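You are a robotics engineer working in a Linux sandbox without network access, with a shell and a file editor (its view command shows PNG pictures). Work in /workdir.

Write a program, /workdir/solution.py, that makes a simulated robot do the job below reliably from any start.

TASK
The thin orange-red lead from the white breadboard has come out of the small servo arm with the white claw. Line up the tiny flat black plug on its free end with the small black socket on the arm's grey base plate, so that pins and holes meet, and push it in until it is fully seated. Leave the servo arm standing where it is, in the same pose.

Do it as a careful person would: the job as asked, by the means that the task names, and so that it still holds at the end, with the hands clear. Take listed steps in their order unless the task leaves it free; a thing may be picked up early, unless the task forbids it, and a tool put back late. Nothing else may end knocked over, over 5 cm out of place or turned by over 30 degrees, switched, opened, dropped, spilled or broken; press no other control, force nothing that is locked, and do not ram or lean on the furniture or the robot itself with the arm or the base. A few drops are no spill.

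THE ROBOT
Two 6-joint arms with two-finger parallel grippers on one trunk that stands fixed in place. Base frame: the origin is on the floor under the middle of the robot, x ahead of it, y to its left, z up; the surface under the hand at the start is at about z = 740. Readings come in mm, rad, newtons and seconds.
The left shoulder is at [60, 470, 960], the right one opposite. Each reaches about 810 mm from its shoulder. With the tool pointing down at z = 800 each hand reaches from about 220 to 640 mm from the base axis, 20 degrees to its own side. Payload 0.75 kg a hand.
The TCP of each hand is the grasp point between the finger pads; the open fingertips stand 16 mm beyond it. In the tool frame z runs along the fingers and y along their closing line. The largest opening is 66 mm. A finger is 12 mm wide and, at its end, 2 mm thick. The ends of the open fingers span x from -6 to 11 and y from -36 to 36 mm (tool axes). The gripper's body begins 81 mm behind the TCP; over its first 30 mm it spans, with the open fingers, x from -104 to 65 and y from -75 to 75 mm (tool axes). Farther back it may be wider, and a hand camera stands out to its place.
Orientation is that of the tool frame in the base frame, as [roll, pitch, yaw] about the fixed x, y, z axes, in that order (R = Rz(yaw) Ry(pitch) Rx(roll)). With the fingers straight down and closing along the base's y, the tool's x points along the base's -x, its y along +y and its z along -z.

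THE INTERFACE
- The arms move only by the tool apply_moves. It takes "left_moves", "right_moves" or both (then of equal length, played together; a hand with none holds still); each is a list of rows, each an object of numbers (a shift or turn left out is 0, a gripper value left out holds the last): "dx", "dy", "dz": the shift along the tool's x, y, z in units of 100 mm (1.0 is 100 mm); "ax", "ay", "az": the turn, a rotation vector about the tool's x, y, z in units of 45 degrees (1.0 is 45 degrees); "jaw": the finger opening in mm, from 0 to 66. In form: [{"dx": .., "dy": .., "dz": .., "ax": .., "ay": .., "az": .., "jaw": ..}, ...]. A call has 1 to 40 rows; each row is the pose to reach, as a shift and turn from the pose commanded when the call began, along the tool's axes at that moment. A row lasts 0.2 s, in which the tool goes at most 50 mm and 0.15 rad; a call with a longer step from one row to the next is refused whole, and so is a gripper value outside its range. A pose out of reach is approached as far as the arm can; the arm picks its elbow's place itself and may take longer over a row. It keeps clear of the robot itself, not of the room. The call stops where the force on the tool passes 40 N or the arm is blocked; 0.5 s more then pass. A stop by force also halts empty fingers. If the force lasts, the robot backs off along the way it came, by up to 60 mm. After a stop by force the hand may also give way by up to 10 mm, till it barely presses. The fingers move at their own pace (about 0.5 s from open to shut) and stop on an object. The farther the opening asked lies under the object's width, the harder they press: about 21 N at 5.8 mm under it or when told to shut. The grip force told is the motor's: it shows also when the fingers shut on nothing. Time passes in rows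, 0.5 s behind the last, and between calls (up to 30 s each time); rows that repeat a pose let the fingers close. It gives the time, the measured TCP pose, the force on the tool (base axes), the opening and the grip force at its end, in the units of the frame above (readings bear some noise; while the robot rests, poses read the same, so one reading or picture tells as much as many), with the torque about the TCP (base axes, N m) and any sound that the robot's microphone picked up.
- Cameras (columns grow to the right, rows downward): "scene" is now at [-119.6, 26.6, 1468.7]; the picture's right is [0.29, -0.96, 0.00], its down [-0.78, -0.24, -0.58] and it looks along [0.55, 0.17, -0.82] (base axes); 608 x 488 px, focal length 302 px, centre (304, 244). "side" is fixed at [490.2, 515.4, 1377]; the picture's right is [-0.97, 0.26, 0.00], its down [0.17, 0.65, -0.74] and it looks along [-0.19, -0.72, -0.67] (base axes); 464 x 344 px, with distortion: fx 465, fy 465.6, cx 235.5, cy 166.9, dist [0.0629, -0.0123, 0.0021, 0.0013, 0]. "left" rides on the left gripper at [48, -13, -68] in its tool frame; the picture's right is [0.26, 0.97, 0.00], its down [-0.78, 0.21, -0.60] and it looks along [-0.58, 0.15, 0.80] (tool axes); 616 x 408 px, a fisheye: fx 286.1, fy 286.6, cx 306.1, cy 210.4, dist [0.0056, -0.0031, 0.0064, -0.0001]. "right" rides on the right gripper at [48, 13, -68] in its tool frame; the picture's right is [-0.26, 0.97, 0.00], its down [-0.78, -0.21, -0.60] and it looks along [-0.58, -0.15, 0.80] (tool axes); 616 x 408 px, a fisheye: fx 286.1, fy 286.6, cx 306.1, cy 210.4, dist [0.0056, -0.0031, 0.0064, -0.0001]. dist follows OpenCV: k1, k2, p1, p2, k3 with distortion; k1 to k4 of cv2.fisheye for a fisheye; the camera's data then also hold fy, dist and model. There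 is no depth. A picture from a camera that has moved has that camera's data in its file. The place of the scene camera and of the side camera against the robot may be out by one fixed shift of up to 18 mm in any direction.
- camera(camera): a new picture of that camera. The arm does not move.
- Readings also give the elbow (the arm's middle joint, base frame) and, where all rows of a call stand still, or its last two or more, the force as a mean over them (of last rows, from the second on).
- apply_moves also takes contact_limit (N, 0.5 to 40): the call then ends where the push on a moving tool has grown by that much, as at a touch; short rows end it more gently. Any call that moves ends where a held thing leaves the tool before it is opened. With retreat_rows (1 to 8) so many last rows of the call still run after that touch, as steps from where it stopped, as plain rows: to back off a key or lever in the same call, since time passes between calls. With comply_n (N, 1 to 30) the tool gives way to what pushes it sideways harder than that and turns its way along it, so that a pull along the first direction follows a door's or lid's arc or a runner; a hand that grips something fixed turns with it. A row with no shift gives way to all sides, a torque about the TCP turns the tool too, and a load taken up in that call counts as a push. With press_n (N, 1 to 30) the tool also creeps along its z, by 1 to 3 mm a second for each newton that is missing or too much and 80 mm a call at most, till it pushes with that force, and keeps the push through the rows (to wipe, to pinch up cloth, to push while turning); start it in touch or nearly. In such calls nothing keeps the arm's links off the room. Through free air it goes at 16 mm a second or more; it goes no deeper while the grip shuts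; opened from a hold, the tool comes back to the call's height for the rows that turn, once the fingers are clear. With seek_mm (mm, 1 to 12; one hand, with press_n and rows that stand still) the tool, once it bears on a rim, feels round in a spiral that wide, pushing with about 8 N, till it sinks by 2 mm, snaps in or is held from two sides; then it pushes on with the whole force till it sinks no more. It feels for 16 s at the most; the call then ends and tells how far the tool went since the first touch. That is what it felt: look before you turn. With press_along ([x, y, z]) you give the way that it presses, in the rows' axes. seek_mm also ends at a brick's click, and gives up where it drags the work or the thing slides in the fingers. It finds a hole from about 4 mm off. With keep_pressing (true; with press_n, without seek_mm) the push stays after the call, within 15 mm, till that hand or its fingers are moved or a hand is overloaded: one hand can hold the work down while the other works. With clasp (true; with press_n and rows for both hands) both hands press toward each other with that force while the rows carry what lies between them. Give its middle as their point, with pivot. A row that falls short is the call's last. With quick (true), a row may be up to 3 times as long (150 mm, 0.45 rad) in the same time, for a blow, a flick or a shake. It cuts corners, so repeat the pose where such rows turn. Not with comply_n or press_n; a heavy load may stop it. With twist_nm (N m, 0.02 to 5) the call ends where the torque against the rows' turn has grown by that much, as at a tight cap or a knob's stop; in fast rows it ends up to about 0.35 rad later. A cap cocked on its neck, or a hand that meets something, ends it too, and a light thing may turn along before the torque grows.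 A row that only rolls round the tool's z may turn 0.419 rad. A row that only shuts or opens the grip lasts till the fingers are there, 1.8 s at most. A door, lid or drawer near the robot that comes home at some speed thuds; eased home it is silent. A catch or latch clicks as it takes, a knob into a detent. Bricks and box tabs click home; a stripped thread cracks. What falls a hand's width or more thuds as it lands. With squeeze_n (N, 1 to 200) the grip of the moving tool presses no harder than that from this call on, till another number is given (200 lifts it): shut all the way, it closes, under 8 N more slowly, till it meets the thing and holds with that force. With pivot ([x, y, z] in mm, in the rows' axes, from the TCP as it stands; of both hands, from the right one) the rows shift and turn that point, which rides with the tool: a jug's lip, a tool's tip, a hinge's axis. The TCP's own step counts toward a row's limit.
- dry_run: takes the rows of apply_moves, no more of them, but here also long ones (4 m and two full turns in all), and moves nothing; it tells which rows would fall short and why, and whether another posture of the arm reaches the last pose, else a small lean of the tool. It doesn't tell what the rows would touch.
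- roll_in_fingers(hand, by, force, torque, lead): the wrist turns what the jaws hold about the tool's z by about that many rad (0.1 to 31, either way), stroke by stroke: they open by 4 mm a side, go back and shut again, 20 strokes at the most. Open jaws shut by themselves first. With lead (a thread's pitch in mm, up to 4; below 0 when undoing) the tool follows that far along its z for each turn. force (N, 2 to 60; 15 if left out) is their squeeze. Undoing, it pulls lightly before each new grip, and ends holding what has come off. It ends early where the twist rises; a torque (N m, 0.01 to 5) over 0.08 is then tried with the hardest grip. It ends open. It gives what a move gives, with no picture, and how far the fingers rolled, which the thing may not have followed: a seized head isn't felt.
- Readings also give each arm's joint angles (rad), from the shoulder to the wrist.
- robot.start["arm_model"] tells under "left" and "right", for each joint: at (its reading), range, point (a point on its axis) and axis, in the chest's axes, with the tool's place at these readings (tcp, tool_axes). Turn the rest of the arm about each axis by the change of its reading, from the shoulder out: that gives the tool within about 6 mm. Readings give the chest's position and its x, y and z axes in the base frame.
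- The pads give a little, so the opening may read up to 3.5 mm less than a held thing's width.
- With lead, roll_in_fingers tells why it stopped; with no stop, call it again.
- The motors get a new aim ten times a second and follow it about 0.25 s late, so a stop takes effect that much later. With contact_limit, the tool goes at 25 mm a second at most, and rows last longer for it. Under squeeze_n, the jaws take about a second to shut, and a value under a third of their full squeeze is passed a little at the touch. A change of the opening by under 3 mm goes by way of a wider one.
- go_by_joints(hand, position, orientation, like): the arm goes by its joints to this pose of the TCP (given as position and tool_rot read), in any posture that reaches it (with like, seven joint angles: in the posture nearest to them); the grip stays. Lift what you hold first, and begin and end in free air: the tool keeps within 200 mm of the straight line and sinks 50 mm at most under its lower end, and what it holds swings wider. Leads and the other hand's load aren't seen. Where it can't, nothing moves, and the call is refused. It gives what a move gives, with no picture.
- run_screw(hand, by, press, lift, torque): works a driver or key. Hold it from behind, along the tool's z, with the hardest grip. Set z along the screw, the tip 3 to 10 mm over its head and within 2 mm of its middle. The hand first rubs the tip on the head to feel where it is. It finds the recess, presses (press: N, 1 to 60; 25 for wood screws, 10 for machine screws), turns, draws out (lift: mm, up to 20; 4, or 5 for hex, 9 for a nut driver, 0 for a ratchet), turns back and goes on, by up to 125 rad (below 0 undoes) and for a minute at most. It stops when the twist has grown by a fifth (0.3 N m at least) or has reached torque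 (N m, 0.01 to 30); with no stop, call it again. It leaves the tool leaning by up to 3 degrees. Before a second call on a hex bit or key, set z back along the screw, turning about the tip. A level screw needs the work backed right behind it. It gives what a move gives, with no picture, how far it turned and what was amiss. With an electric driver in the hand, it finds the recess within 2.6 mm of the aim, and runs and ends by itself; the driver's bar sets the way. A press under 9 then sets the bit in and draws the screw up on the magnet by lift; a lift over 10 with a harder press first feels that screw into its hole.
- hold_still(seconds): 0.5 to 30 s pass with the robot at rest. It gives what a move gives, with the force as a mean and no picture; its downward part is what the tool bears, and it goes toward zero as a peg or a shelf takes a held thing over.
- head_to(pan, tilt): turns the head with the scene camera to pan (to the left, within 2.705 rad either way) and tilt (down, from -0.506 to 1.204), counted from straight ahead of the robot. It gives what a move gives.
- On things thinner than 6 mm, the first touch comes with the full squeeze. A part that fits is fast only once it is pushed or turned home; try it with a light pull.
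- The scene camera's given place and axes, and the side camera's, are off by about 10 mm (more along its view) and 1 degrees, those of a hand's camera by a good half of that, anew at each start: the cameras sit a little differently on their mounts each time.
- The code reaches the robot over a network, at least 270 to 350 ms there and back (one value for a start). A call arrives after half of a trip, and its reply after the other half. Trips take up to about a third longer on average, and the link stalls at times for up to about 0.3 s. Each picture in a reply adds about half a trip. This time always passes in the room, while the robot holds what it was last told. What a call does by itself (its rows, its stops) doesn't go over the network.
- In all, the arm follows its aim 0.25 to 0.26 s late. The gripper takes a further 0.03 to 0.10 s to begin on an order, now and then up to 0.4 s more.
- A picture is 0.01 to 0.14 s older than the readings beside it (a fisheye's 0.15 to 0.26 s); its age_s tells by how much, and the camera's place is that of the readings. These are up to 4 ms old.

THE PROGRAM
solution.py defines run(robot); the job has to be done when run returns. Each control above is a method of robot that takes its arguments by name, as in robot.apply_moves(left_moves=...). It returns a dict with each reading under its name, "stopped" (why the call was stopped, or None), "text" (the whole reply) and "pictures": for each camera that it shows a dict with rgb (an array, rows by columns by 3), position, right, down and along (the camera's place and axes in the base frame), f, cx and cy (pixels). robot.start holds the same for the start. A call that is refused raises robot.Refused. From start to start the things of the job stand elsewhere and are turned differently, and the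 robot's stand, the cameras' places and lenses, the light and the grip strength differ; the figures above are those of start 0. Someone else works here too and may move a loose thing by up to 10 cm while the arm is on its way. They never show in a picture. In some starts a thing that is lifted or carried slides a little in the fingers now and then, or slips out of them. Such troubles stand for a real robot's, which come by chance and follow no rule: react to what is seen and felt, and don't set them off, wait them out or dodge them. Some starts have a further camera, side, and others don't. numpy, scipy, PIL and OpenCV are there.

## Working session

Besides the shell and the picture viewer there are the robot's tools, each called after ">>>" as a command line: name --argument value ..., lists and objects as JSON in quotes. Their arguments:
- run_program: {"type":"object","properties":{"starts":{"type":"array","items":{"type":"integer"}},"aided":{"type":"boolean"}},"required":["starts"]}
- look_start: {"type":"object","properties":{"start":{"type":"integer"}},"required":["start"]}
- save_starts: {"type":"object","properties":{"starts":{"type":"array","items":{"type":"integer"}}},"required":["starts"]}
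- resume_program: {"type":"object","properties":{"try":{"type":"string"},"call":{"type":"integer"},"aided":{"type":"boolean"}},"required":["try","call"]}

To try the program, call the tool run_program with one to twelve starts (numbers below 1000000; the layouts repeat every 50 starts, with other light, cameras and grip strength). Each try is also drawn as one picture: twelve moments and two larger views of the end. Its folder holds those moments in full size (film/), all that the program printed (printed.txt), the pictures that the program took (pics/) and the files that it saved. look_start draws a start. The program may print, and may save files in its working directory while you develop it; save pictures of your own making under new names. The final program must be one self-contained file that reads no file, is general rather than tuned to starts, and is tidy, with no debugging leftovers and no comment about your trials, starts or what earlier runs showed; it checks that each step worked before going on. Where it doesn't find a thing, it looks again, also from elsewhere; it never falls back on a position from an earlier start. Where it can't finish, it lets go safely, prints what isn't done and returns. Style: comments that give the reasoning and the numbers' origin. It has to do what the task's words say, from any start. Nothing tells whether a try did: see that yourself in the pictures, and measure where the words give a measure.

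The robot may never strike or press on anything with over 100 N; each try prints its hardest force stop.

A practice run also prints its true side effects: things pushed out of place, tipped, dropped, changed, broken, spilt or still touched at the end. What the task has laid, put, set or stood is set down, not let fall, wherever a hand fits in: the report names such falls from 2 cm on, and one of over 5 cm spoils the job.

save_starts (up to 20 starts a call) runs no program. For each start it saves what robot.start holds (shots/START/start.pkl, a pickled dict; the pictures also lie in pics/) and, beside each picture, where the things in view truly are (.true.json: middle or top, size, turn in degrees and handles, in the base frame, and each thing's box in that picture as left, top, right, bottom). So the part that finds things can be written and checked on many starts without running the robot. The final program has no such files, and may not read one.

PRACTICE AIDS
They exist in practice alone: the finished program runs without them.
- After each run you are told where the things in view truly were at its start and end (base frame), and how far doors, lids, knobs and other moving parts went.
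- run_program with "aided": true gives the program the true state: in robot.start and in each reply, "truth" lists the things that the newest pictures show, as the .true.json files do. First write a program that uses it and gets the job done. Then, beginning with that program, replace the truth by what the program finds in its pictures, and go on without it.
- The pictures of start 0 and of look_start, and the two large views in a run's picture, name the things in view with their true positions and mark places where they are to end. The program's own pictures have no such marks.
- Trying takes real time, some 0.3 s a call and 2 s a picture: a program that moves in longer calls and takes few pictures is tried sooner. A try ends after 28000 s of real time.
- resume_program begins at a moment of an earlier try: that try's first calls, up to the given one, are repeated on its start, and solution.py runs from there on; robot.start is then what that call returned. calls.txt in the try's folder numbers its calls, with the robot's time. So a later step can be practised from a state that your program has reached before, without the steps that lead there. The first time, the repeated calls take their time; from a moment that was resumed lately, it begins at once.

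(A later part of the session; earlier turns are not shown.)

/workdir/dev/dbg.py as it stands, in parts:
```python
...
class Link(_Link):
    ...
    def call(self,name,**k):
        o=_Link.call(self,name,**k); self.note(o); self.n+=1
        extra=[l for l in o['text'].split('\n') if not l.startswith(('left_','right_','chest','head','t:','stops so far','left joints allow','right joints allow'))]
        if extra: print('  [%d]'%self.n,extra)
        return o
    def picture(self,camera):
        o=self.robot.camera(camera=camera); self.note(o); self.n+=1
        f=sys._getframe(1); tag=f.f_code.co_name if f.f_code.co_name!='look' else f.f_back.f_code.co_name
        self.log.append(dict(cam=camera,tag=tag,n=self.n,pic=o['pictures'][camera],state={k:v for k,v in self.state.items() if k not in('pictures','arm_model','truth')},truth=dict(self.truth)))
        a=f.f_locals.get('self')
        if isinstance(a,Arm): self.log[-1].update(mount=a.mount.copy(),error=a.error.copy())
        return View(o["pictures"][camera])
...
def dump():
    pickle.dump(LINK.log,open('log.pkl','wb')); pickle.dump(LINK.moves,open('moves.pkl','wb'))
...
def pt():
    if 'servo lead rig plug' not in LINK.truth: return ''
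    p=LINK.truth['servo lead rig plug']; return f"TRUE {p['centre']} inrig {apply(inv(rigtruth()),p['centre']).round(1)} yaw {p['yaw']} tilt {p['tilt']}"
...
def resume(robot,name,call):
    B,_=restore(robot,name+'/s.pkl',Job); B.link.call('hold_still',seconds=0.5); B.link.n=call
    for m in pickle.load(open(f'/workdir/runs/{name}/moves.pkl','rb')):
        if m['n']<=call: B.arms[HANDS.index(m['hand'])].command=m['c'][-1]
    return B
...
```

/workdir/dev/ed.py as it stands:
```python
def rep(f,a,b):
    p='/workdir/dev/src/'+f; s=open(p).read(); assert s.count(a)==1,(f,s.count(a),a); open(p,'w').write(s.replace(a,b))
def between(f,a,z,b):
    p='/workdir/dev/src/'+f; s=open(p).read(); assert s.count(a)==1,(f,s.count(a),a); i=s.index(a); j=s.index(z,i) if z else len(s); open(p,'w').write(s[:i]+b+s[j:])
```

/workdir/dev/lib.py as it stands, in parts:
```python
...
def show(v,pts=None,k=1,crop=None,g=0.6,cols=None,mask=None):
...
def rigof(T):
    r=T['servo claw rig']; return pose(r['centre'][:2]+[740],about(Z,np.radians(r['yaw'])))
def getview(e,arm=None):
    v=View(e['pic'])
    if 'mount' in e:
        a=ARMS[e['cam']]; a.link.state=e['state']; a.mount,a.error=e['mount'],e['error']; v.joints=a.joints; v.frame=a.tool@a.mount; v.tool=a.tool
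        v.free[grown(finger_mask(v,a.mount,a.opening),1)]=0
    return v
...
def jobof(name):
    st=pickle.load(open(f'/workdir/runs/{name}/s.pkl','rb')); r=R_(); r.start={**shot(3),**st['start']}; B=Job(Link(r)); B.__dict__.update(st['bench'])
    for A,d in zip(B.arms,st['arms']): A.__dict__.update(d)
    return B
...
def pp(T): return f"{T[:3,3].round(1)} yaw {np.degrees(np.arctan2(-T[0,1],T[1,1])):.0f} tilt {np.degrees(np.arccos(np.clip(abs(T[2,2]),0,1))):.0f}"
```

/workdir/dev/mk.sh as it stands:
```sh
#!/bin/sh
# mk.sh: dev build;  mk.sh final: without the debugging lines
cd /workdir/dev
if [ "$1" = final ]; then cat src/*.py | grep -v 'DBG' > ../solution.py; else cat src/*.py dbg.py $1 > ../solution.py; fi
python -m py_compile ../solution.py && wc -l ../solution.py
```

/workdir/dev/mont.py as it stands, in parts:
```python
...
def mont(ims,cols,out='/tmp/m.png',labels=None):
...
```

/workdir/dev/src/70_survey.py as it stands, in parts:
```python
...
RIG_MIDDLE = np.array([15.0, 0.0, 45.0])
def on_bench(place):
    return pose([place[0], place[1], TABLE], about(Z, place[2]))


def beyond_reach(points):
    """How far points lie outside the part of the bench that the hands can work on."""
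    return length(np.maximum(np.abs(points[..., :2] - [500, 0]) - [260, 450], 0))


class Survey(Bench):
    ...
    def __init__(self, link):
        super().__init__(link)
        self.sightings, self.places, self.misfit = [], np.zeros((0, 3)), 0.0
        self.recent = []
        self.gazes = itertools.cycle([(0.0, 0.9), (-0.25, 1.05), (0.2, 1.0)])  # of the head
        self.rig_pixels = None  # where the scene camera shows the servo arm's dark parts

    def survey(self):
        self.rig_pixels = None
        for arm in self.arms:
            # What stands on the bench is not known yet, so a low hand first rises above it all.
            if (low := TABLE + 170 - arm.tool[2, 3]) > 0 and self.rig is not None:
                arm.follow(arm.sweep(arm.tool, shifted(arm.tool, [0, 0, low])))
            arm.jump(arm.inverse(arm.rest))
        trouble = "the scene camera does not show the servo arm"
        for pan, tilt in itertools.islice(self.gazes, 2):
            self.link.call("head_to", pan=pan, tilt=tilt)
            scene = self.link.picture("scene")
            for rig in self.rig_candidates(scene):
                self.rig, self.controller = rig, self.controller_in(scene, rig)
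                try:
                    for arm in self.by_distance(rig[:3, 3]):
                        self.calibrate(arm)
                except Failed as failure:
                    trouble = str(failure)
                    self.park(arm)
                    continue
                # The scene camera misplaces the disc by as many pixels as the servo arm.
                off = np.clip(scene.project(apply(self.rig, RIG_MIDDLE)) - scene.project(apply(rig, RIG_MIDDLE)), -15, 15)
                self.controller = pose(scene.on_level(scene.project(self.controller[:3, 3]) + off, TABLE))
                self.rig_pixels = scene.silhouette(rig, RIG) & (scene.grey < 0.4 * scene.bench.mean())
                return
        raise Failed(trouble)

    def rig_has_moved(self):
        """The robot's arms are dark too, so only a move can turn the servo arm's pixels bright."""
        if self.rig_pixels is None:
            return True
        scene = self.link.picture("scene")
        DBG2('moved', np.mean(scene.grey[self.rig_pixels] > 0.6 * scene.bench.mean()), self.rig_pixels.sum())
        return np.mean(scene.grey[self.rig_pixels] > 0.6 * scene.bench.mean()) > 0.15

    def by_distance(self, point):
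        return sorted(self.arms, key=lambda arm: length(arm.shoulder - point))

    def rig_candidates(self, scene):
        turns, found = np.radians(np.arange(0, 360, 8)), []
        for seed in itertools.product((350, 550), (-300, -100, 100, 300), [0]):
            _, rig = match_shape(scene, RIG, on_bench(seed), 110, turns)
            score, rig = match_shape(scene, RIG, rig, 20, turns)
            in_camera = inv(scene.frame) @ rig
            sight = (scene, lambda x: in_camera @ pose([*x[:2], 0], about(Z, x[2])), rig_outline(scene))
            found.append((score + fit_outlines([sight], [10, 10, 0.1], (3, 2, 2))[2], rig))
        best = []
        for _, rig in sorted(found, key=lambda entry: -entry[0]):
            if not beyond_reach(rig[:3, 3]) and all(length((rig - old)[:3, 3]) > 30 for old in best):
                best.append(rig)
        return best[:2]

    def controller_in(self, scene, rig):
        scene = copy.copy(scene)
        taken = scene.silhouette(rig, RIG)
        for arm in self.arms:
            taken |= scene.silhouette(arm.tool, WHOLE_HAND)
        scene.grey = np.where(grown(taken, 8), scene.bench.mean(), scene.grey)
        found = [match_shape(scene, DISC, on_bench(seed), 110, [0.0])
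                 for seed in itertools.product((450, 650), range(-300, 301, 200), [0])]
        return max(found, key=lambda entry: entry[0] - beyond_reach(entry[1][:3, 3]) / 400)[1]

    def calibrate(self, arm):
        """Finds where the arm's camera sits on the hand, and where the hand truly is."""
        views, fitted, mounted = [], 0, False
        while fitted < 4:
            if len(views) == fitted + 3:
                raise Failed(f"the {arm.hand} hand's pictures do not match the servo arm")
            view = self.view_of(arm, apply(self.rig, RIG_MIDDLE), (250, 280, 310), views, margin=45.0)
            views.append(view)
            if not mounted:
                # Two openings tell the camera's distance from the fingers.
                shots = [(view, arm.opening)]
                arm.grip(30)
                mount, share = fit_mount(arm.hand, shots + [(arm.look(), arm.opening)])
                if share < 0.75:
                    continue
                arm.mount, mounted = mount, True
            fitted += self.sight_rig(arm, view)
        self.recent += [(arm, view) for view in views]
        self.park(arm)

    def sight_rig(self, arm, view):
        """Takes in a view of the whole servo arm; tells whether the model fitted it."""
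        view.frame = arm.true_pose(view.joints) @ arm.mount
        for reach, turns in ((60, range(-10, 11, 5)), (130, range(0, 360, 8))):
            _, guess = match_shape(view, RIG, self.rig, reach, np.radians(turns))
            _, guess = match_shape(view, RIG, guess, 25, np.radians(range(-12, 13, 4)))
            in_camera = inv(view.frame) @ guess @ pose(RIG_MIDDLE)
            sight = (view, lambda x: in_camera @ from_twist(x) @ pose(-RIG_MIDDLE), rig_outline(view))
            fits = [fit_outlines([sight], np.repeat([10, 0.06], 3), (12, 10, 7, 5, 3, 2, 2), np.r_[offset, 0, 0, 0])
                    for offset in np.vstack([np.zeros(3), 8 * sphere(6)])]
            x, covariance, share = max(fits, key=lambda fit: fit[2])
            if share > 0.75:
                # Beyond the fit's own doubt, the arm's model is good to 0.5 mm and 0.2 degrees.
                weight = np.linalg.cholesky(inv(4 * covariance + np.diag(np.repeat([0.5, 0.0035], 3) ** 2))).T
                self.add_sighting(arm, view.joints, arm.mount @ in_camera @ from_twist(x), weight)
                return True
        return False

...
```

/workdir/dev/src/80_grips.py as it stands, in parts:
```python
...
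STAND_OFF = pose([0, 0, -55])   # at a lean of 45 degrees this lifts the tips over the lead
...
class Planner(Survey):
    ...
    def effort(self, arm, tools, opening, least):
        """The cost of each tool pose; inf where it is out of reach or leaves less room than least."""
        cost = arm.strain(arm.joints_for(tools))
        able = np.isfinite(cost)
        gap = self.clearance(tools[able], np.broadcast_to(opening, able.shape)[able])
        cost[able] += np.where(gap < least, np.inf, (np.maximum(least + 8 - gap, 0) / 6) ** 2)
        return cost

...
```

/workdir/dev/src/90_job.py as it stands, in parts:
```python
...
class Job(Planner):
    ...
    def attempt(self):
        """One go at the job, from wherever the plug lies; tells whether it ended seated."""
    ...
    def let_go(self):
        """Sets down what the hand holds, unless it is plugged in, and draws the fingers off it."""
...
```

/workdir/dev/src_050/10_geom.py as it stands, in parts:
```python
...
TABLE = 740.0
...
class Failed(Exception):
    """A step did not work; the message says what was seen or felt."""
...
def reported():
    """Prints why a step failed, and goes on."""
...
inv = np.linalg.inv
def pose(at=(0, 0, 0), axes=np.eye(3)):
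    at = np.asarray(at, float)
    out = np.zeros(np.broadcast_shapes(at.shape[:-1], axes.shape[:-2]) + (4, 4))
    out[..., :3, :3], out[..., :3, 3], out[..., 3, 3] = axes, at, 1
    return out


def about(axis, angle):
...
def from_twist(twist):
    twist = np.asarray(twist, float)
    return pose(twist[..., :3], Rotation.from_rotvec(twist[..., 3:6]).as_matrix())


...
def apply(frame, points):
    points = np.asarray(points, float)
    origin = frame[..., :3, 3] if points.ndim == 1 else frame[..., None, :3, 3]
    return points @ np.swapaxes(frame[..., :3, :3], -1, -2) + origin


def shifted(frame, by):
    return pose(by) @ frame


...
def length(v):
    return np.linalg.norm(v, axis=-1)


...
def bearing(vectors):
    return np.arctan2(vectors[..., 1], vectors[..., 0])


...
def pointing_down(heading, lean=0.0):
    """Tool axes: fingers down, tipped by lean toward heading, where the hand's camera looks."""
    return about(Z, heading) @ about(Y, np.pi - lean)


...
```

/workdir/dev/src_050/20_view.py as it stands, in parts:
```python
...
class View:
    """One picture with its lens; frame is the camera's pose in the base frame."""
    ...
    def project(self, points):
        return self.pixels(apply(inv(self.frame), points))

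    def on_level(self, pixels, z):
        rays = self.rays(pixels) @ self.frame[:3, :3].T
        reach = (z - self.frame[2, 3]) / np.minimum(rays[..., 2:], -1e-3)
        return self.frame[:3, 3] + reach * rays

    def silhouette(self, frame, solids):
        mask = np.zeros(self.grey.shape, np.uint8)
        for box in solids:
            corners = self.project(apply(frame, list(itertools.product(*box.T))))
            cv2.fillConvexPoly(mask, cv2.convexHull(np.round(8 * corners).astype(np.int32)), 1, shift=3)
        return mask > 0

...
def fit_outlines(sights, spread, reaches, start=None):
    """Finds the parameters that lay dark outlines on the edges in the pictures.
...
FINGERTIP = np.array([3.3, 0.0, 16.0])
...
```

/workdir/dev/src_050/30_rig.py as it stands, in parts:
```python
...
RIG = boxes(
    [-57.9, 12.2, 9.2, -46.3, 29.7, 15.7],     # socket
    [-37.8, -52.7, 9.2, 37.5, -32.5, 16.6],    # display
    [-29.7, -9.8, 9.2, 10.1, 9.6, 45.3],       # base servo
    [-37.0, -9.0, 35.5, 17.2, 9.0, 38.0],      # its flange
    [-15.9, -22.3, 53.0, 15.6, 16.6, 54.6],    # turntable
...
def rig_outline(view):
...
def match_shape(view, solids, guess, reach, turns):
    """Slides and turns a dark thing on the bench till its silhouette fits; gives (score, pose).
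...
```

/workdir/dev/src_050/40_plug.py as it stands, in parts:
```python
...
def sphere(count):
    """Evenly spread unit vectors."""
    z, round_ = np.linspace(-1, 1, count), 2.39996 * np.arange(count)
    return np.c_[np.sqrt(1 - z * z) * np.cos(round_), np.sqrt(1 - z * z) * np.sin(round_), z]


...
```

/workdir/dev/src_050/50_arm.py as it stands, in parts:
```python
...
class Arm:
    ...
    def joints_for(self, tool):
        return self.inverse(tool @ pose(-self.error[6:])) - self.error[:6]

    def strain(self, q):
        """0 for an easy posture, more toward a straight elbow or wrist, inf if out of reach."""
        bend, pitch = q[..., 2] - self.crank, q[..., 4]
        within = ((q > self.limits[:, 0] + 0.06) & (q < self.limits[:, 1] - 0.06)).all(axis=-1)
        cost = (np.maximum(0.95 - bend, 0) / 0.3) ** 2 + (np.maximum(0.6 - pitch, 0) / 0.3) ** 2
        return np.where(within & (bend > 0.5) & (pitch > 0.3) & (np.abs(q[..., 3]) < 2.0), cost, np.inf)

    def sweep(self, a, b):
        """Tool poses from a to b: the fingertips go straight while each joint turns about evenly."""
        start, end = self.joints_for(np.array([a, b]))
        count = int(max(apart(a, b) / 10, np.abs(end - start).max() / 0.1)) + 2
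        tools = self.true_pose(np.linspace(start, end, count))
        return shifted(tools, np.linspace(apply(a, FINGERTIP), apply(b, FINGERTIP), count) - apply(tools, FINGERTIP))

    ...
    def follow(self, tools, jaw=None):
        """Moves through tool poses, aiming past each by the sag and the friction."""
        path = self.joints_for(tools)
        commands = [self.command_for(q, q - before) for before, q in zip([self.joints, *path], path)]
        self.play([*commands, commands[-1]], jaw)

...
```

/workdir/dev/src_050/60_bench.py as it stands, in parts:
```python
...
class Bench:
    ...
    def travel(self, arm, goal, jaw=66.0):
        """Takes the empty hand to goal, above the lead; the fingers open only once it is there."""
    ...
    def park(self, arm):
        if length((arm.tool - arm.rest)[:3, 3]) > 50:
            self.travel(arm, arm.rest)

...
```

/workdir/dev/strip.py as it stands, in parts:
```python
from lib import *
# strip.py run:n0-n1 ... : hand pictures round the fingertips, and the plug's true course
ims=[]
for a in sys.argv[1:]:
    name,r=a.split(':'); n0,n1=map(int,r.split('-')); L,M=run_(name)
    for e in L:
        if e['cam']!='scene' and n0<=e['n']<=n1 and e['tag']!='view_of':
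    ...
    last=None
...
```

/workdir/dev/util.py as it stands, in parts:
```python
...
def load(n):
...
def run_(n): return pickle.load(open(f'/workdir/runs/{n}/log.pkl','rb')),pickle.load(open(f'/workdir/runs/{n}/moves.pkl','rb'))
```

```bash
cd /workdir/dev; python strip.py 054_start318:56-95 | cut -c1-1800; grep "^[5-8][0-9] " ../runs/054_start318/detail.txt | cut -c1-150 | grep -v " ins"
```

```text
56 g w11 [493, 26, 747] -23 7; 57 f w11 [482, 33, 765] -23 7; 60 f w11 [469, -55, 767] -41 5; 62 f w11 [459, -94, 767] -48 5; 63 f w11 [465, -83, 767] -48 5; 66 c w11 [468, -88, 767] -48 4; 67 c w11 [468, -90, 765] -48 4; 68 c w11 [470, -91, 764] -48 5; 69 c w11 [469, -90, 762] -48 4; 70 c w11 [470, -91, 763] -48 5; 71 c w11 [470, -91, 762] -48 5; 72 c w11 [469, -91, 762] -48 5; 74 c w11 [469, -91, 761] -48 5; 75 c w11 [469, -91, 761] -48 4; 76 c w11 [466, -89, 762] -48 0; 77 c w11 [466, -88, 762] -48 0; 78 c w8 [465, -88, 762] -47 0; 79 c w0 [463, -89, 762] -46 0; 81 e w0 [463, -86, 762] -37 4; 82 c w0 [468, -88, 761] -37 46; 85 c w0 [469, -88, 761] -37 46; 86 e w0 [468, -87, 761] -37 47; 87 c w0 [468, -87, 761] -37 46; 91 e w0 [467, -86, 761] -38 47; 92 c w0 [472, -94, 781] -33 37; 93 f w0 [475, -67, 781] -23 38; 94 g w6 [465, -58, 746] -44 6; 95 c w8 [464, -56, 746] -47 17; 
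58 held 11.2 [-4.9   0.    0.01] [ 0.65 -0.63 -1.64] 0.5357142857142857
58 held [483.2  37.3 768.2] yaw -25 tilt 2 TRUE [482.0, 33.0, 765.0] inrig [-132.6  112.6   25. ] yaw -23.0 tilt 7
59 moved 0.0 360
59 seat 1.3955562385770357 [0. 0. 0. 0. 0. 0.]
61 held 11.2 [ 0.15 -0.    0.01] [-0.26 -0.21  0.45] 0.5551839464882943
61 held [471.7 -49.2 770.9] yaw -41 tilt 1 TRUE [469.0, -55.0, 767.0] inrig [-74.7  45.1  27. ] yaw -41.0 tilt 5
61 seat 1.3955562385770357 [0. 0. 0. 0. 0. 0.]
62 slack 11.327269513875946
65 socket [-0.03 -0.3   0.88] [-0.02  0.44  0.42] 0.7971014492753623
65 hover [-60.4  23.2  29.5] yaw -0 tilt 0 TRUE [465.0, -83.0, 768.0] inrig [-56.2  23.7  28. ] yaw -48.0 tilt 5
```

View /tmp/a.png

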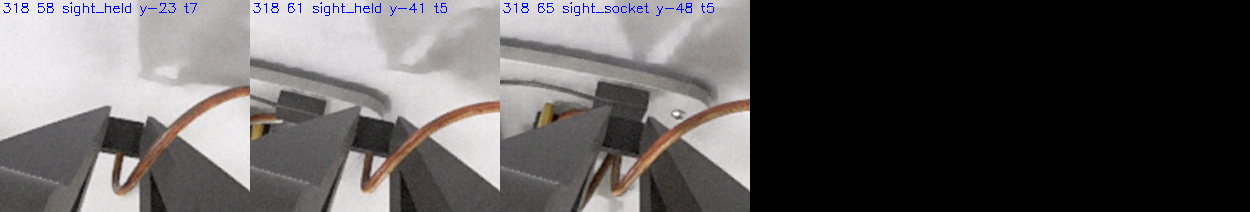

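```bash
cd /workdir/dev; cat > y11.py <<'E'
def run(robot):
    B=resume(robot,'054_start329',31); l,r=B.arms
    try:
        # shove the base plate sideways with shut fingers
        a=apply(B.rig,[-20,75,3]); b=apply(B.rig,[-20,-10,3])
        R=pointing_down(bearing(a-l.shoulder),0.1)
        best=None
        for h in np.arange(0,6.28,0.2):
            A=pose(a,pointing_down(h,0.6))@pose(-FINGERTIP); c=B.effort(l,np.array([A,shifted(A,0.35*(b-a))]),2.,5.).max()+l.strain(l.joints_for(shifted(A,b-a)))
            if best is None or c<best[0]: best=(c,A)
        A=best[1]; print(best[0])
        B.travel(l,A@STAND_OFF,2); l.follow(l.sweep(l.tool,A)); l.follow(l.sweep(l.tool,shifted(A,b-a))); l.follow(l.sweep(l.tool,A@STAND_OFF)); B.park(l)
        for _ in range(4):
            with reported(): print(B.attempt())
            with reported(): B.let_go()
            if B.link.snapped: break
        print(pt())
    except Failed as f: print(f)
    finally: dump()
E
./mk.sh y11.py; grep -n "^RIG\|^FOOT\|^TOWER" -A3 src/30_rig.py | head -30
```

```text
1858 ../solution.py
8:RIG = boxes(
9-    [-57.9, 12.2, 9.2, -46.3, 29.7, 15.7],     # socket
10-    [-37.8, -52.7, 9.2, 37.5, -32.5, 16.6],    # display
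11-    [-29.7, -9.8, 9.2, 10.1, 9.6, 45.3],       # base servo
--
25:RIG_SHARP = 11
26-# What the hands keep off: the tower with the boom's cables and the white claw, and the plate.
27:TOWER = np.vstack([RIG[2:], boxes([10, -27, 74, 72, 25, 103], [10, -39, 74, 72, 25, 95], [120, -34, 78, 172, 34, 98])])
28:FOOT = np.vstack([RIG[:2], boxes([-60, -55, 0, 60, 55, 9])])
29-
30-
31-def rig_outline(view):
```

>>> resume_program --try "054_start329" --call 31 --aided true

```text
start 329: the program ran to its end; ended at 830 s after 271 calls; force stops 0; side effects: claw rig was pushed out of place; picture: runs/055_start329/film.png
truly, at the start (base frame, mm): servo lead rig plug middle [301.0, 197.0, 746.0], turned 109.0 degrees; servo claw rig middle [319.0, 34.0, 765.0], turned -79.0 degrees; claw boom middle [319.0, -14.0, 826.0], turned to -0.0 degrees (shut -25.0, open 50.0); claw turntable middle [315.0, 33.0, 815.0], turned to -0.0 degrees (shut -75.0, open 75.0); claw wrist middle [332.0, -65.0, 815.0], turned to 0.0 degrees (shut -75.0, open 75.0); claw thumb middle [365.0, -98.0, 828.0], turned to 17.5 degrees (shut 0.0, open 35.0); claw finger middle [327.0, -106.0, 828.0], turned to 17.5 degrees (shut 0.0, open 35.0); pan knob middle [474.0, 319.0, 769.0], turned to 0.0 degrees (shut -150.0, open 150.0); roll knob middle [494.0, 294.0, 769.0], turned to -0.0 degrees (shut -150.0, open 150.0); crocodile clip middle [550.0, 362.0, 800.0], turned -142.0 degrees; tilt knob middle [513.0, 269.0, 769.0], turned to -50.0 degrees (shut -150.0, open 150.0); roll wire middle [553.0, 366.0, 793.0]; pan wire middle [555.0, 365.0, 794.0]; claw wire middle [566.0, 344.0, 798.0]; servo lead middle [512.0, 237.0, 764.0]; knob board middle [522.0, 287.0, 760.0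], turned -52.0 degrees
truly, at the end (base frame, mm): servo lead rig plug middle [301.0, 197.0, 746.0], turned 109.0 degrees; servo claw rig middle [270.0, 14.0, 765.0], turned -57.0 degrees; crocodile clip middle [550.0, 362.0, 800.0], turned -142.0 degrees; roll wire middle [553.0, 366.0, 793.0]; pan wire middle [555.0, 365.0, 794.0]; pan knob middle [474.0, 319.0, 769.0], turned to 0.0 degrees (shut -150.0, open 150.0); stripboard middle [475.0, -595.0, 748.0], turned -84.0 degrees; claw wire middle [566.0, 344.0, 798.0]; roll knob middle [494.0, 294.0, 769.0], turned to -0.0 degrees (shut -150.0, open 150.0); timer chip middle [613.0, 359.0, 804.0], turned -142.0 degrees; tilt wire middle [599.0, 330.0, 801.0]; capacitor middle [625.0, 336.0, 814.0], turned -142.0 degrees; tilt knob middle [513.0, 269.0, 769.0], turned to -50.0 degrees (shut -150.0, open 150.0); pliers middle [557.0, -616.0, 748.0], turned -94.0 degrees; weight disc middle [599.0, 363.0, 768.0], turned -102.0 degrees; knob board middle [522.0, 287.0, 760.0], turned -52.0 degrees
truly, parts that move: claw boom turns from -25 (shut) to 50 (open) degrees: -0 at the start, -1.4 to -0 on the way, -1.4 at the end; claw turntable turns from -75 (shut) to 75 (open) degrees: -0 at the start, -0 to 1.7 on the way, 1.7 at the end; claw wrist turns from -75 (shut) to 75 (open) degrees: 0 at the start, 0 to 0 on the way, 0 at the end; claw thumb turns from 0 (shut) to 35 (open) degrees: 17.5 at the start, 17.5 to 17.5 on the way, 17.5 at the end; claw finger turns from 0 (shut) to 35 (open) degrees: 17.5 at the start, 17.5 to 17.5 on the way, 17.5 at the end; pan knob turns from -150 (shut) to 150 (open) degrees: 0 at the start, 0 to 0 on the way, 0 at the end; roll knob turns from -150 (shut) to 150 (open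) degrees: -0 at the start, -0 to -0 on the way, -0 at the end; tilt knob turns from -150 (shut) to 150 (open) degrees: -50 at the start, -50 to -50 on the way, -50 at the end
0.0
[108] [107] the left hand's pictures do not match the servo arm @calibrate<survey<_s<attempt @survey<_s<attempt<run
[162] [161] the left hand's pictures do not match the servo arm @calibrate<survey<_s<attempt @survey<_s<attempt<run
[232] [231] the left hand's pictures do not match the servo arm @calibrate<survey<_s<attempt @survey<_s<attempt<run
[301] [300] the left hand's pictures do not match the servo arm @calibrate<survey<_s<attempt @survey<_s<attempt<run
TRUE [301.0, 197.0, 746.0] inrig [-136.6  125.7    6. ] yaw 109.0 tilt 0
```

```bash
cd /workdir/dev; cat > t_s5.py <<'E'
from lib import *
L,M=run_('055_start329'); B=jobof('054_start329'); ims=[]
for e in L:
    if e['n']>75: break
    rig=rigof(e['truth'])
    if e['cam']=='scene':
        sc=View(e['pic']); B.link.state=e['state']; print(e['n'],'scene',[pp(r) for r in B.rig_candidates(sc)]); S=show(sc,k=1,crop=(100,100,408,304)); continue
    view=getview(e)
    _, guess = match_shape(view, RIG, rig, 25, np.radians(range(-12, 13, 4)))
    in_camera = inv(view.frame) @ guess @ pose(RIG_MIDDLE)
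    sight = (view, lambda x: in_camera @ from_twist(x) @ pose(-RIG_MIDDLE), rig_outline(view))
    fits = [fit_outlines([sight], np.repeat([10, 0.06], 3), (12, 10, 7, 5, 3, 2, 2), np.r_[offset, 0, 0, 0]) for offset in np.vstack([np.zeros(3), 8 * sphere(6)])]
    print(e['n'],e['cam'],round(max(f[2] for f in fits),2),end='; '); ims.append(show(view,k=0.5))
mont([S]+ims[:7],4,'/tmp/a.png')
E
python t_s5.py
```

```text
38 scene ['[299.9  15.8 740. ] yaw -56 tilt 0', '[612.7 306.2 740. ] yaw 176 tilt 0']
42 scene ['[299.9  15.4 740. ] yaw -56 tilt 0', '[612.7 306.2 740. ] yaw 176 tilt 0']
44 left 0.65; 46 left 0.68; 49 left 0.71; 51 left 0.88; 53 left 0.82; 55 left 0.72; 58 left 0.0; 60 left 0.0; 63 left 0.58; 65 left 0.0; 68 scene ['[294.7  11.5 740. ] yaw -56 tilt 0', '[603.3 300.  740. ] yaw 176 tilt 0']
70 left 0.63; 72 left 0.62; 75 left 0.7; 
```

View /tmp/a.png

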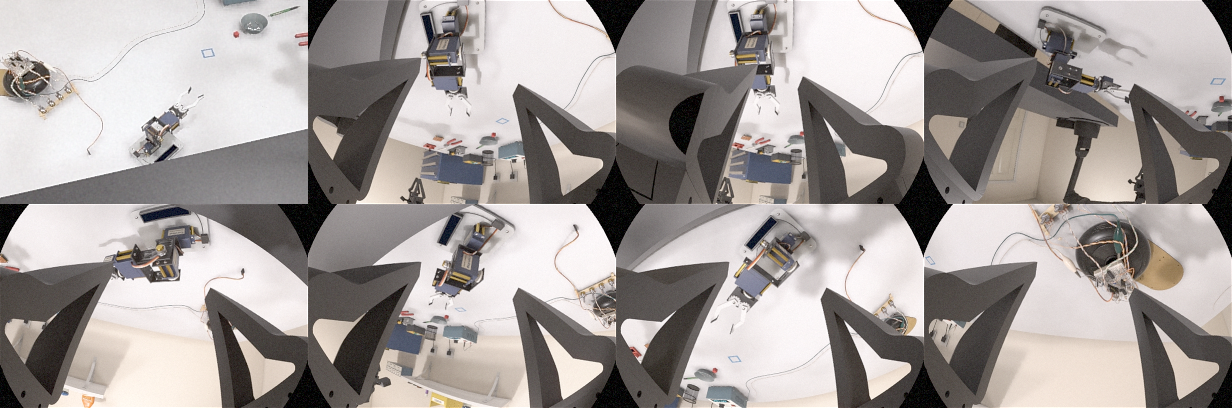

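```bash
cd /workdir/dev; python - <<'E'
from ed import *
rep('70_survey.py','''        self.rig_pixels = None  # where''','''        self.enough = 0.75      # the share of an outline that has to fit
        self.rig_pixels = None  # where''')
rep('70_survey.py','''                    trouble = str(failure)
''','''                    # Poor light, or a joint of the servo arm that is a degree off, lowers the share.
                    trouble, self.enough = str(failure), max(self.enough - 0.05, 0.55)
''')
rep('70_survey.py','if share < 0.75:','if share < self.enough:')
rep('70_survey.py','if share > 0.75:','if share > self.enough:')
E
./mk.sh y11.py
```

```text
1860 ../solution.py
```

>>> resume_program --try "054_start329" --call 31 --aided true

```text
start 329: the program ran to its end; ended at 288 s after 100 calls; force stops 0; side effects: none; picture: runs/056_start329/film.png
truly, at the start (base frame, mm): servo lead rig plug middle [301.0, 197.0, 746.0], turned 109.0 degrees; servo claw rig middle [319.0, 34.0, 765.0], turned -79.0 degrees; claw boom middle [319.0, -14.0, 826.0], turned to -0.0 degrees (shut -25.0, open 50.0); claw turntable middle [315.0, 33.0, 815.0], turned to -0.0 degrees (shut -75.0, open 75.0); claw wrist middle [332.0, -65.0, 815.0], turned to 0.0 degrees (shut -75.0, open 75.0); claw thumb middle [365.0, -98.0, 828.0], turned to 17.5 degrees (shut 0.0, open 35.0); claw finger middle [327.0, -106.0, 828.0], turned to 17.5 degrees (shut 0.0, open 35.0); pan knob middle [474.0, 319.0, 769.0], turned to 0.0 degrees (shut -150.0, open 150.0); roll knob middle [494.0, 294.0, 769.0], turned to -0.0 degrees (shut -150.0, open 150.0); crocodile clip middle [550.0, 362.0, 800.0], turned -142.0 degrees; tilt knob middle [513.0, 269.0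, 769.0], turned to -50.0 degrees (shut -150.0, open 150.0); roll wire middle [553.0, 366.0, 793.0]; pan wire middle [555.0, 365.0, 794.0]; claw wire middle [566.0, 344.0, 798.0]; servo lead middle [512.0, 237.0, 764.0]; knob board middle [522.0, 287.0, 760.0], turned -52.0 degrees
truly, at the end (base frame, mm): servo lead rig plug middle [297.0, 82.0, 762.0], turned -73.0 degrees; servo claw rig middle [296.0, 26.0, 765.0], turned -70.0 degrees; claw boom middle [304.0, -21.0, 826.0], turned to -0.5 degrees (shut -25.0, open 50.0); claw turntable middle [292.0, 24.0, 815.0], turned to 0.8 degrees (shut -75.0, open 75.0); claw wrist middle [326.0, -70.0, 814.0], turned to 0.0 degrees (shut -75.0, open 75.0); claw finger middle [327.0, -111.0, 827.0], turned to 17.5 degrees (shut 0.0, open 35.0); claw thumb middle [364.0, -97.0, 827.0], turned to 17.5 degrees (shut 0.0, open 35.0); stripboard middle [475.0, -595.0, 748.0], turned -84.0 degrees; pliers middle [557.0, -616.0, 748.0], turned -94.0 degrees; servo lead middle [492.0, 221.0, 772.0]; test cube middle [650.0, -335.0, 748.0], turned -78.0 degrees; screw dish middle [680.0, -410.0, 753.0], turned -90.0 degrees; claw knob middle [533.0, 244.0, 769.0], turned to 0.0 degrees (shut -150.0, open 150.0); tilt knob middle [513.0, 269.0, 769.0], turned to -50.0 degrees (shut -150.0, open 150.0); roll knob middle [494.0, 294.0, 769.0], turned to -0.0 degrees (shut -150.0, open 150.0); knob board middle [522.0, 287.0, 760.0], turned -52.0 degrees
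truly, parts that move: claw boom turns from -25 (shut) to 50 (open) degrees: -0 at the start, -0.5 to -0 on the way, -0.5 at the end; claw turntable turns from -75 (shut) to 75 (open) degrees: -0 at the start, -0 to 0.8 on the way, 0.8 at the end; claw wrist turns from -75 (shut) to 75 (open) degrees: 0 at the start, 0 to 0 on the way, 0 at the end; claw thumb turns from 0 (shut) to 35 (open) degrees: 17.5 at the start, 17.5 to 17.5 on the way, 17.5 at the end; claw finger turns from 0 (shut) to 35 (open) degrees: 17.5 at the start, 17.5 to 17.5 on the way, 17.5 at the end; pan knob turns from -150 (shut) to 150 (open) degrees: 0 at the start, 0 to 0 on the way, 0 at the end; roll knob turns from -150 (shut) to 150 (open) degrees: -0 at the start, -0 to -0 on the way, -0 at the end; tilt knob turns from -150 (shut) to 150 (open) degrees: -50 at the start, -50 to -50 on the way, -50 at the end
0.0
stored s.pkl 70
[80] [304.6 198.2 746.5] yaw 109 tilt 1 46 grip 1.1 left w12 lean -15 open 20
  [111] ['heard: snap']
ins 0 0 0 [ 0.1 -0.   1.  -0.1 -0.1 -0. ] 11.3
True
TRUE [297.0, 82.0, 762.0] inrig [-52.3  20.1  22. ] yaw -73.0 tilt 0
```

```bash
cd /workdir/dev; sed -n '30,42p' ../runs/055_start329/calls.txt | cut -c1-80; cat > y12.py <<'E'
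def run(robot):
    B=resume(robot,'054_start329',31)
    try:
        for _ in range(4):
            with reported(): print(B.attempt())
            with reported(): B.let_go()
            if B.link.snapped: break
        print(pt(),B.enough)
    finally: dump()
E
./mk.sh y12.py
```

```text
30 77.6 s apply_moves
31 78.9 s hold_still
32 80.2 s hold_still
33 87.0 s apply_moves
34 89.4 s apply_moves
35 92.4 s apply_moves
36 96.0 s apply_moves
37 102.7 s apply_moves
38 105.4 s apply_moves
39 105.7 s camera
40 106.9 s go_by_joints
41 108.0 s go_by_joints
42 109.3 s head_to
1850 ../solution.py
```

>>> resume_program --try "055_start329" --call 37 --aided true

```text
start 329: the program ran to its end; ended at 642 s after 204 calls; force stops 0; side effects: claw rig was pushed out of place; picture: runs/057_start329/film.png
truly, at the start (base frame, mm): servo lead rig plug middle [301.0, 197.0, 746.0], turned 109.0 degrees; servo claw rig middle [319.0, 34.0, 765.0], turned -79.0 degrees; claw boom middle [319.0, -14.0, 826.0], turned to -0.0 degrees (shut -25.0, open 50.0); claw turntable middle [315.0, 33.0, 815.0], turned to -0.0 degrees (shut -75.0, open 75.0); claw wrist middle [332.0, -65.0, 815.0], turned to 0.0 degrees (shut -75.0, open 75.0); claw thumb middle [365.0, -98.0, 828.0], turned to 17.5 degrees (shut 0.0, open 35.0); claw finger middle [327.0, -106.0, 828.0], turned to 17.5 degrees (shut 0.0, open 35.0); pan knob middle [474.0, 319.0, 769.0], turned to 0.0 degrees (shut -150.0, open 150.0); roll knob middle [494.0, 294.0, 769.0], turned to -0.0 degrees (shut -150.0, open 150.0); crocodile clip middle [550.0, 362.0, 800.0], turned -142.0 degrees; tilt knob middle [513.0, 269.0, 769.0], turned to -50.0 degrees (shut -150.0, open 150.0);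 roll wire middle [553.0, 366.0, 793.0]; pan wire middle [555.0, 365.0, 794.0]; claw wire middle [566.0, 344.0, 798.0]; servo lead middle [512.0, 237.0, 764.0]; knob board middle [522.0, 287.0, 760.0], turned -52.0 degrees
truly, at the end (base frame, mm): servo lead rig plug middle [259.0, 69.0, 762.0], turned -56.0 degrees; servo claw rig middle [270.0, 14.0, 765.0], turned -57.0 degrees; claw turntable middle [267.0, 12.0, 815.0], turned to -0.6 degrees (shut -75.0, open 75.0); claw boom middle [287.0, -30.0, 825.0], turned to -1.5 degrees (shut -25.0, open 50.0); claw wrist middle [319.0, -73.0, 812.0], turned to 0.1 degrees (shut -75.0, open 75.0); claw finger middle [328.0, -113.0, 825.0], turned to 17.5 degrees (shut 0.0, open 35.0); claw thumb middle [361.0, -92.0, 825.0], turned to 17.5 degrees (shut 0.0, open 35.0); crocodile clip middle [530.0, 353.0, 800.0], turned -155.0 degrees; pan knob middle [448.0, 323.0, 769.0], turned to -0.0 degrees (shut -150.0, open 150.0); pan wire middle [536.0, 354.0, 794.0]; claw wire middle [543.0, 332.0, 798.0]; roll knob middle [463.0, 295.0, 769.0], turned to -0.0 degrees (shut -150.0, open 150.0); servo lead middle [439.0, 196.0, 785.0]; tilt wire middle [572.0, 311.0, 802.0]; tilt knob middle [478.0, 267.0, 769.0], turned to -50.0 degrees (shut -150.0, open 150.0); knob board middle [490.0, 283.0, 760.0], turned -62.0 degrees
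truly, parts that move: claw boom turns from -25 (shut) to 50 (open) degrees: -0 at the start, -1.5 to -0 on the way, -1.5 at the end; claw turntable turns from -75 (shut) to 75 (open) degrees: -0 at the start, -0.6 to 1.7 on the way, -0.6 at the end; claw wrist turns from -75 (shut) to 75 (open) degrees: 0 at the start, 0 to 0.1 on the way, 0.1 at the end; claw thumb turns from 0 (shut) to 35 (open) degrees: 17.5 at the start, 17.5 to 17.5 on the way, 17.5 at the end; claw finger turns from 0 (shut) to 35 (open) degrees: 17.5 at the start, 17.5 to 17.5 on the way, 17.5 at the end; pan knob turns from -150 (shut) to 150 (open) degrees: 0 at the start, 0 to 0 on the way, -0 at the end; roll knob turns from -150 (shut) to 150 (open) degrees: -0 at the start, -0 to -0 on the way, -0 at the end; tilt knob turns from -150 (shut) to 150 (open) degrees: -50 at the start, -50 to -50 on the way, -50 at the end
[102] [101] the left hand's pictures do not match the servo arm @calibrate<survey<_s<attempt @survey<_s<attempt<run
stored s.pkl 174
[184] [304.7 198.5 746. ] yaw 109 tilt 1 46 grip 2.9 left w3 lean 4 open 25
  [214] ['heard: snap']
ins 0 0 0 [ 0.   0.5  0.7  0.  -0.1  0. ] 2.2
True
TRUE [259.0, 69.0, 762.0] inrig [-52.1  20.7  22. ] yaw -56.0 tilt 0 0.55
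```

```bash
cd /workdir/dev; cat > t_s6.py <<'E'
from lib import *
from multiprocessing import Pool
S=pickle.load(open('/tmp/scenes.pkl','rb'))
def one(i):
    name,e,T=S[i]; scene=View(e['pic'])
    turns, found = np.radians(np.arange(0, 360, 8)), []
    for seed in itertools.product((350, 550), (-300, -100, 100, 300), [0]):
        _, rig = match_shape(scene, RIG, on_bench(seed), 110, turns)
        score, rig = match_shape(scene, RIG, rig, 20, turns)
        in_camera = inv(scene.frame) @ rig
        sight = (scene, lambda x: in_camera @ pose([*x[:2], 0], about(Z, x[2])), rig_outline(scene))
        found.append((score + fit_outlines([sight], [10, 10, 0.1], (3, 2, 2))[2], rig))
    t=rigof(T); g=[f for f in found if length((f[1]-t)[:3,3])<70 and f[1][:3,0]@t[:3,0]>0.9]; b=[f for f in found if not any(f is x for x in g) and not beyond_reach(f[1][:3,3])]
    return max([f[0] for f in g],default=0),max([f[0] for f in b],default=0)
with Pool(2) as P: R=np.array(P.map(one,range(len(S))))
print(np.sort(R[:,0])[:6],np.sort(R[:,1])[-6:],np.sort(R[:,0]-R[:,1])[:8])
E
python t_s6.py
```

```text
[1.2  1.21 1.37 1.38 1.38 1.38] [0.92 0.94 0.94 0.94 0.94 0.95] [0.32 0.45 0.51 0.53 0.55 0.55 0.58 0.59]
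```

```bash
cd /workdir/dev; python - <<'E'
from ed import *
between('70_survey.py','''        trouble = "the scene camera does not show''','''    def rig_has_moved''','''        pan, tilt = next(self.gazes)
        self.link.call("head_to", pan=pan, tilt=tilt)
        scene = self.link.picture("scene")
        # Poor light, or a joint of the servo arm that is a degree off, makes outlines fit less
        # well, so each further survey asks for a little less.
        self.enough = max(self.enough - 0.07, 0.55)
        self.rig = rig = self.rig_in(scene)
        self.controller = self.controller_in(scene, rig)
        for arm in self.by_distance(rig[:3, 3]):
            self.calibrate(arm)
        # The scene camera misplaces the disc by as many pixels as the servo arm.
        off = np.clip(scene.project(apply(self.rig, RIG_MIDDLE)) - scene.project(apply(rig, RIG_MIDDLE)), -15, 15)
        self.controller = pose(scene.on_level(scene.project(self.controller[:3, 3]) + off, TABLE))
        self.rig_pixels = scene.silhouette(rig, RIG) & (scene.grey < 0.4 * scene.bench.mean())

''')
rep('70_survey.py','self.enough = 0.75      #','self.enough = 0.82      #')
rep('70_survey.py','def rig_candidates(self, scene):','def rig_in(self, scene):')
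between('70_survey.py','''            found.append((score + fit_outlines''','''    def controller_in''','''            share = fit_outlines([sight], [10, 10, 0.1], (3, 2, 2))[2]
            found.append((score + share - beyond_reach(rig[:3, 3]) / 200, rig))
        # The servo arm scores about 1.4, other dark things under 1.
        score, rig = max(found, key=lambda entry: entry[0])
        if score < self.enough + 0.3:
            raise Failed("the scene camera does not show the servo arm")
        return rig

''')
rep('60_bench.py','''        if length((arm.tool - arm.rest)[:3, 3]) > 50:''','''        if self.rig is not None and length((arm.tool - arm.rest)[:3, 3]) > 50:''')
E
sed -n '/def survey/,/def calibrate/p' src/70_survey.py; cat src/10_geom.py | head -60
```

```text
    def survey(self):
        self.rig_pixels = None
        for arm in self.arms:
            # What stands on the bench is not known yet, so a low hand first rises above it all.
            if (low := TABLE + 170 - arm.tool[2, 3]) > 0 and self.rig is not None:
                arm.follow(arm.sweep(arm.tool, shifted(arm.tool, [0, 0, low])))
            arm.jump(arm.inverse(arm.rest))
        pan, tilt = next(self.gazes)
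        self.link.call("head_to", pan=pan, tilt=tilt)
        scene = self.link.picture("scene")
        # Poor light, or a joint of the servo arm that is a degree off, makes outlines fit less
        # well, so each further survey asks for a little less.
        self.enough = max(self.enough - 0.07, 0.55)
        self.rig = rig = self.rig_in(scene)
        self.controller = self.controller_in(scene, rig)
        for arm in self.by_distance(rig[:3, 3]):
            self.calibrate(arm)
        # The scene camera misplaces the disc by as many pixels as the servo arm.
        off = np.clip(scene.project(apply(self.rig, RIG_MIDDLE)) - scene.project(apply(rig, RIG_MIDDLE)), -15, 15)
        self.controller = pose(scene.on_level(scene.project(self.controller[:3, 3]) + off, TABLE))
        self.rig_pixels = scene.silhouette(rig, RIG) & (scene.grey < 0.4 * scene.bench.mean())

    def rig_has_moved(self):
        """The robot's arms are dark too, so only a move can turn the servo arm's pixels bright."""
        if self.rig_pixels is None:
            return True
        scene = self.link.picture("scene")
        DBG2('moved', np.mean(scene.grey[self.rig_pixels] > 0.6 * scene.bench.mean()), self.rig_pixels.sum())
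        return np.mean(scene.grey[self.rig_pixels] > 0.6 * scene.bench.mean()) > 0.15

    def by_distance(self, point):
        return sorted(self.arms, key=lambda arm: length(arm.shoulder - point))

    def rig_in(self, scene):
        turns, found = np.radians(np.arange(0, 360, 8)), []
        for seed in itertools.product((350, 550), (-300, -100, 100, 300), [0]):
            _, rig = match_shape(scene, RIG, on_bench(seed), 110, turns)
            score, rig = match_shape(scene, RIG, rig, 20, turns)
            in_camera = inv(scene.frame) @ rig
            sight = (scene, lambda x: in_camera @ pose([*x[:2], 0], about(Z, x[2])), rig_outline(scene))
            share = fit_outlines([sight], [10, 10, 0.1], (3, 2, 2))[2]
            found.append((score + share - beyond_reach(rig[:3, 3]) / 200, rig))
        # The servo arm scores about 1.4, other dark things under 1.
        score, rig = max(found, key=lambda entry: entry[0])
        if score < self.enough + 0.3:
            raise Failed("the scene camera does not show the servo arm")
        return rig

    def controller_in(self, scene, rig):
        scene = copy.copy(scene)
        taken = scene.silhouette(rig, RIG)
        for arm in self.arms:
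            taken |= scene.silhouette(arm.tool, WHOLE_HAND)
        scene.grey = np.where(grown(taken, 8), scene.bench.mean(), scene.grey)
        found = [match_shape(scene, DISC, on_bench(seed), 110, [0.0])
                 for seed in itertools.product((450, 650), range(-300, 301, 200), [0])]
        return max(found, key=lambda entry: entry[0] - beyond_reach(entry[1][:3, 3]) / 400)[1]

    def calibrate(self, arm):
import collections
import contextlib
import copy
import functools
import itertools
import re

import cv2
import numpy as np
from scipy.ndimage import gaussian_filter1d, map_coordinates
from scipy.optimize import least_squares
from scipy.spatial.transform import Rotation

TABLE = 740.0
HANDS = ("left", "right")
X, Y, Z = range(3)


class Failed(Exception):
    """A step did not work; the message says what was seen or felt."""


@contextlib.contextmanager
def reported():
    """Prints why a step failed, and goes on."""
    try:
        yield
    except Failed as failure:
        print(failure)
    except (ValueError, IndexError, cv2.error) as error:
        DBG(traceback.format_exc())
        print(f"a picture or a plan came out empty: {error}")


# ---------------------------------------------------------------- poses
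# Poses are 4 x 4 matrices in mm, or stacks of them. A "twist" is a shift and a rotation
# vector. A box is its low and its high corner.

inv = np.linalg.inv


def pose(at=(0, 0, 0), axes=np.eye(3)):
    at = np.asarray(at, float)
    out = np.zeros(np.broadcast_shapes(at.shape[:-1], axes.shape[:-2]) + (4, 4))
    out[..., :3, :3], out[..., :3, 3], out[..., 3, 3] = axes, at, 1
    return out


def about(axis, angle):
    a, b = (axis + 1) % 3, (axis + 2) % 3
    out = np.zeros(np.shape(angle) + (3, 3))
    out[..., axis, axis] = 1
    out[..., a, a] = out[..., b, b] = np.cos(angle)
    out[..., b, a], out[..., a, b] = np.sin(angle), -np.sin(angle)
    return out


def from_twist(twist):
    twist = np.asarray(twist, float)
    return pose(twist[..., :3], Rotation.from_rotvec(twist[..., 3:6]).as_matrix())
```

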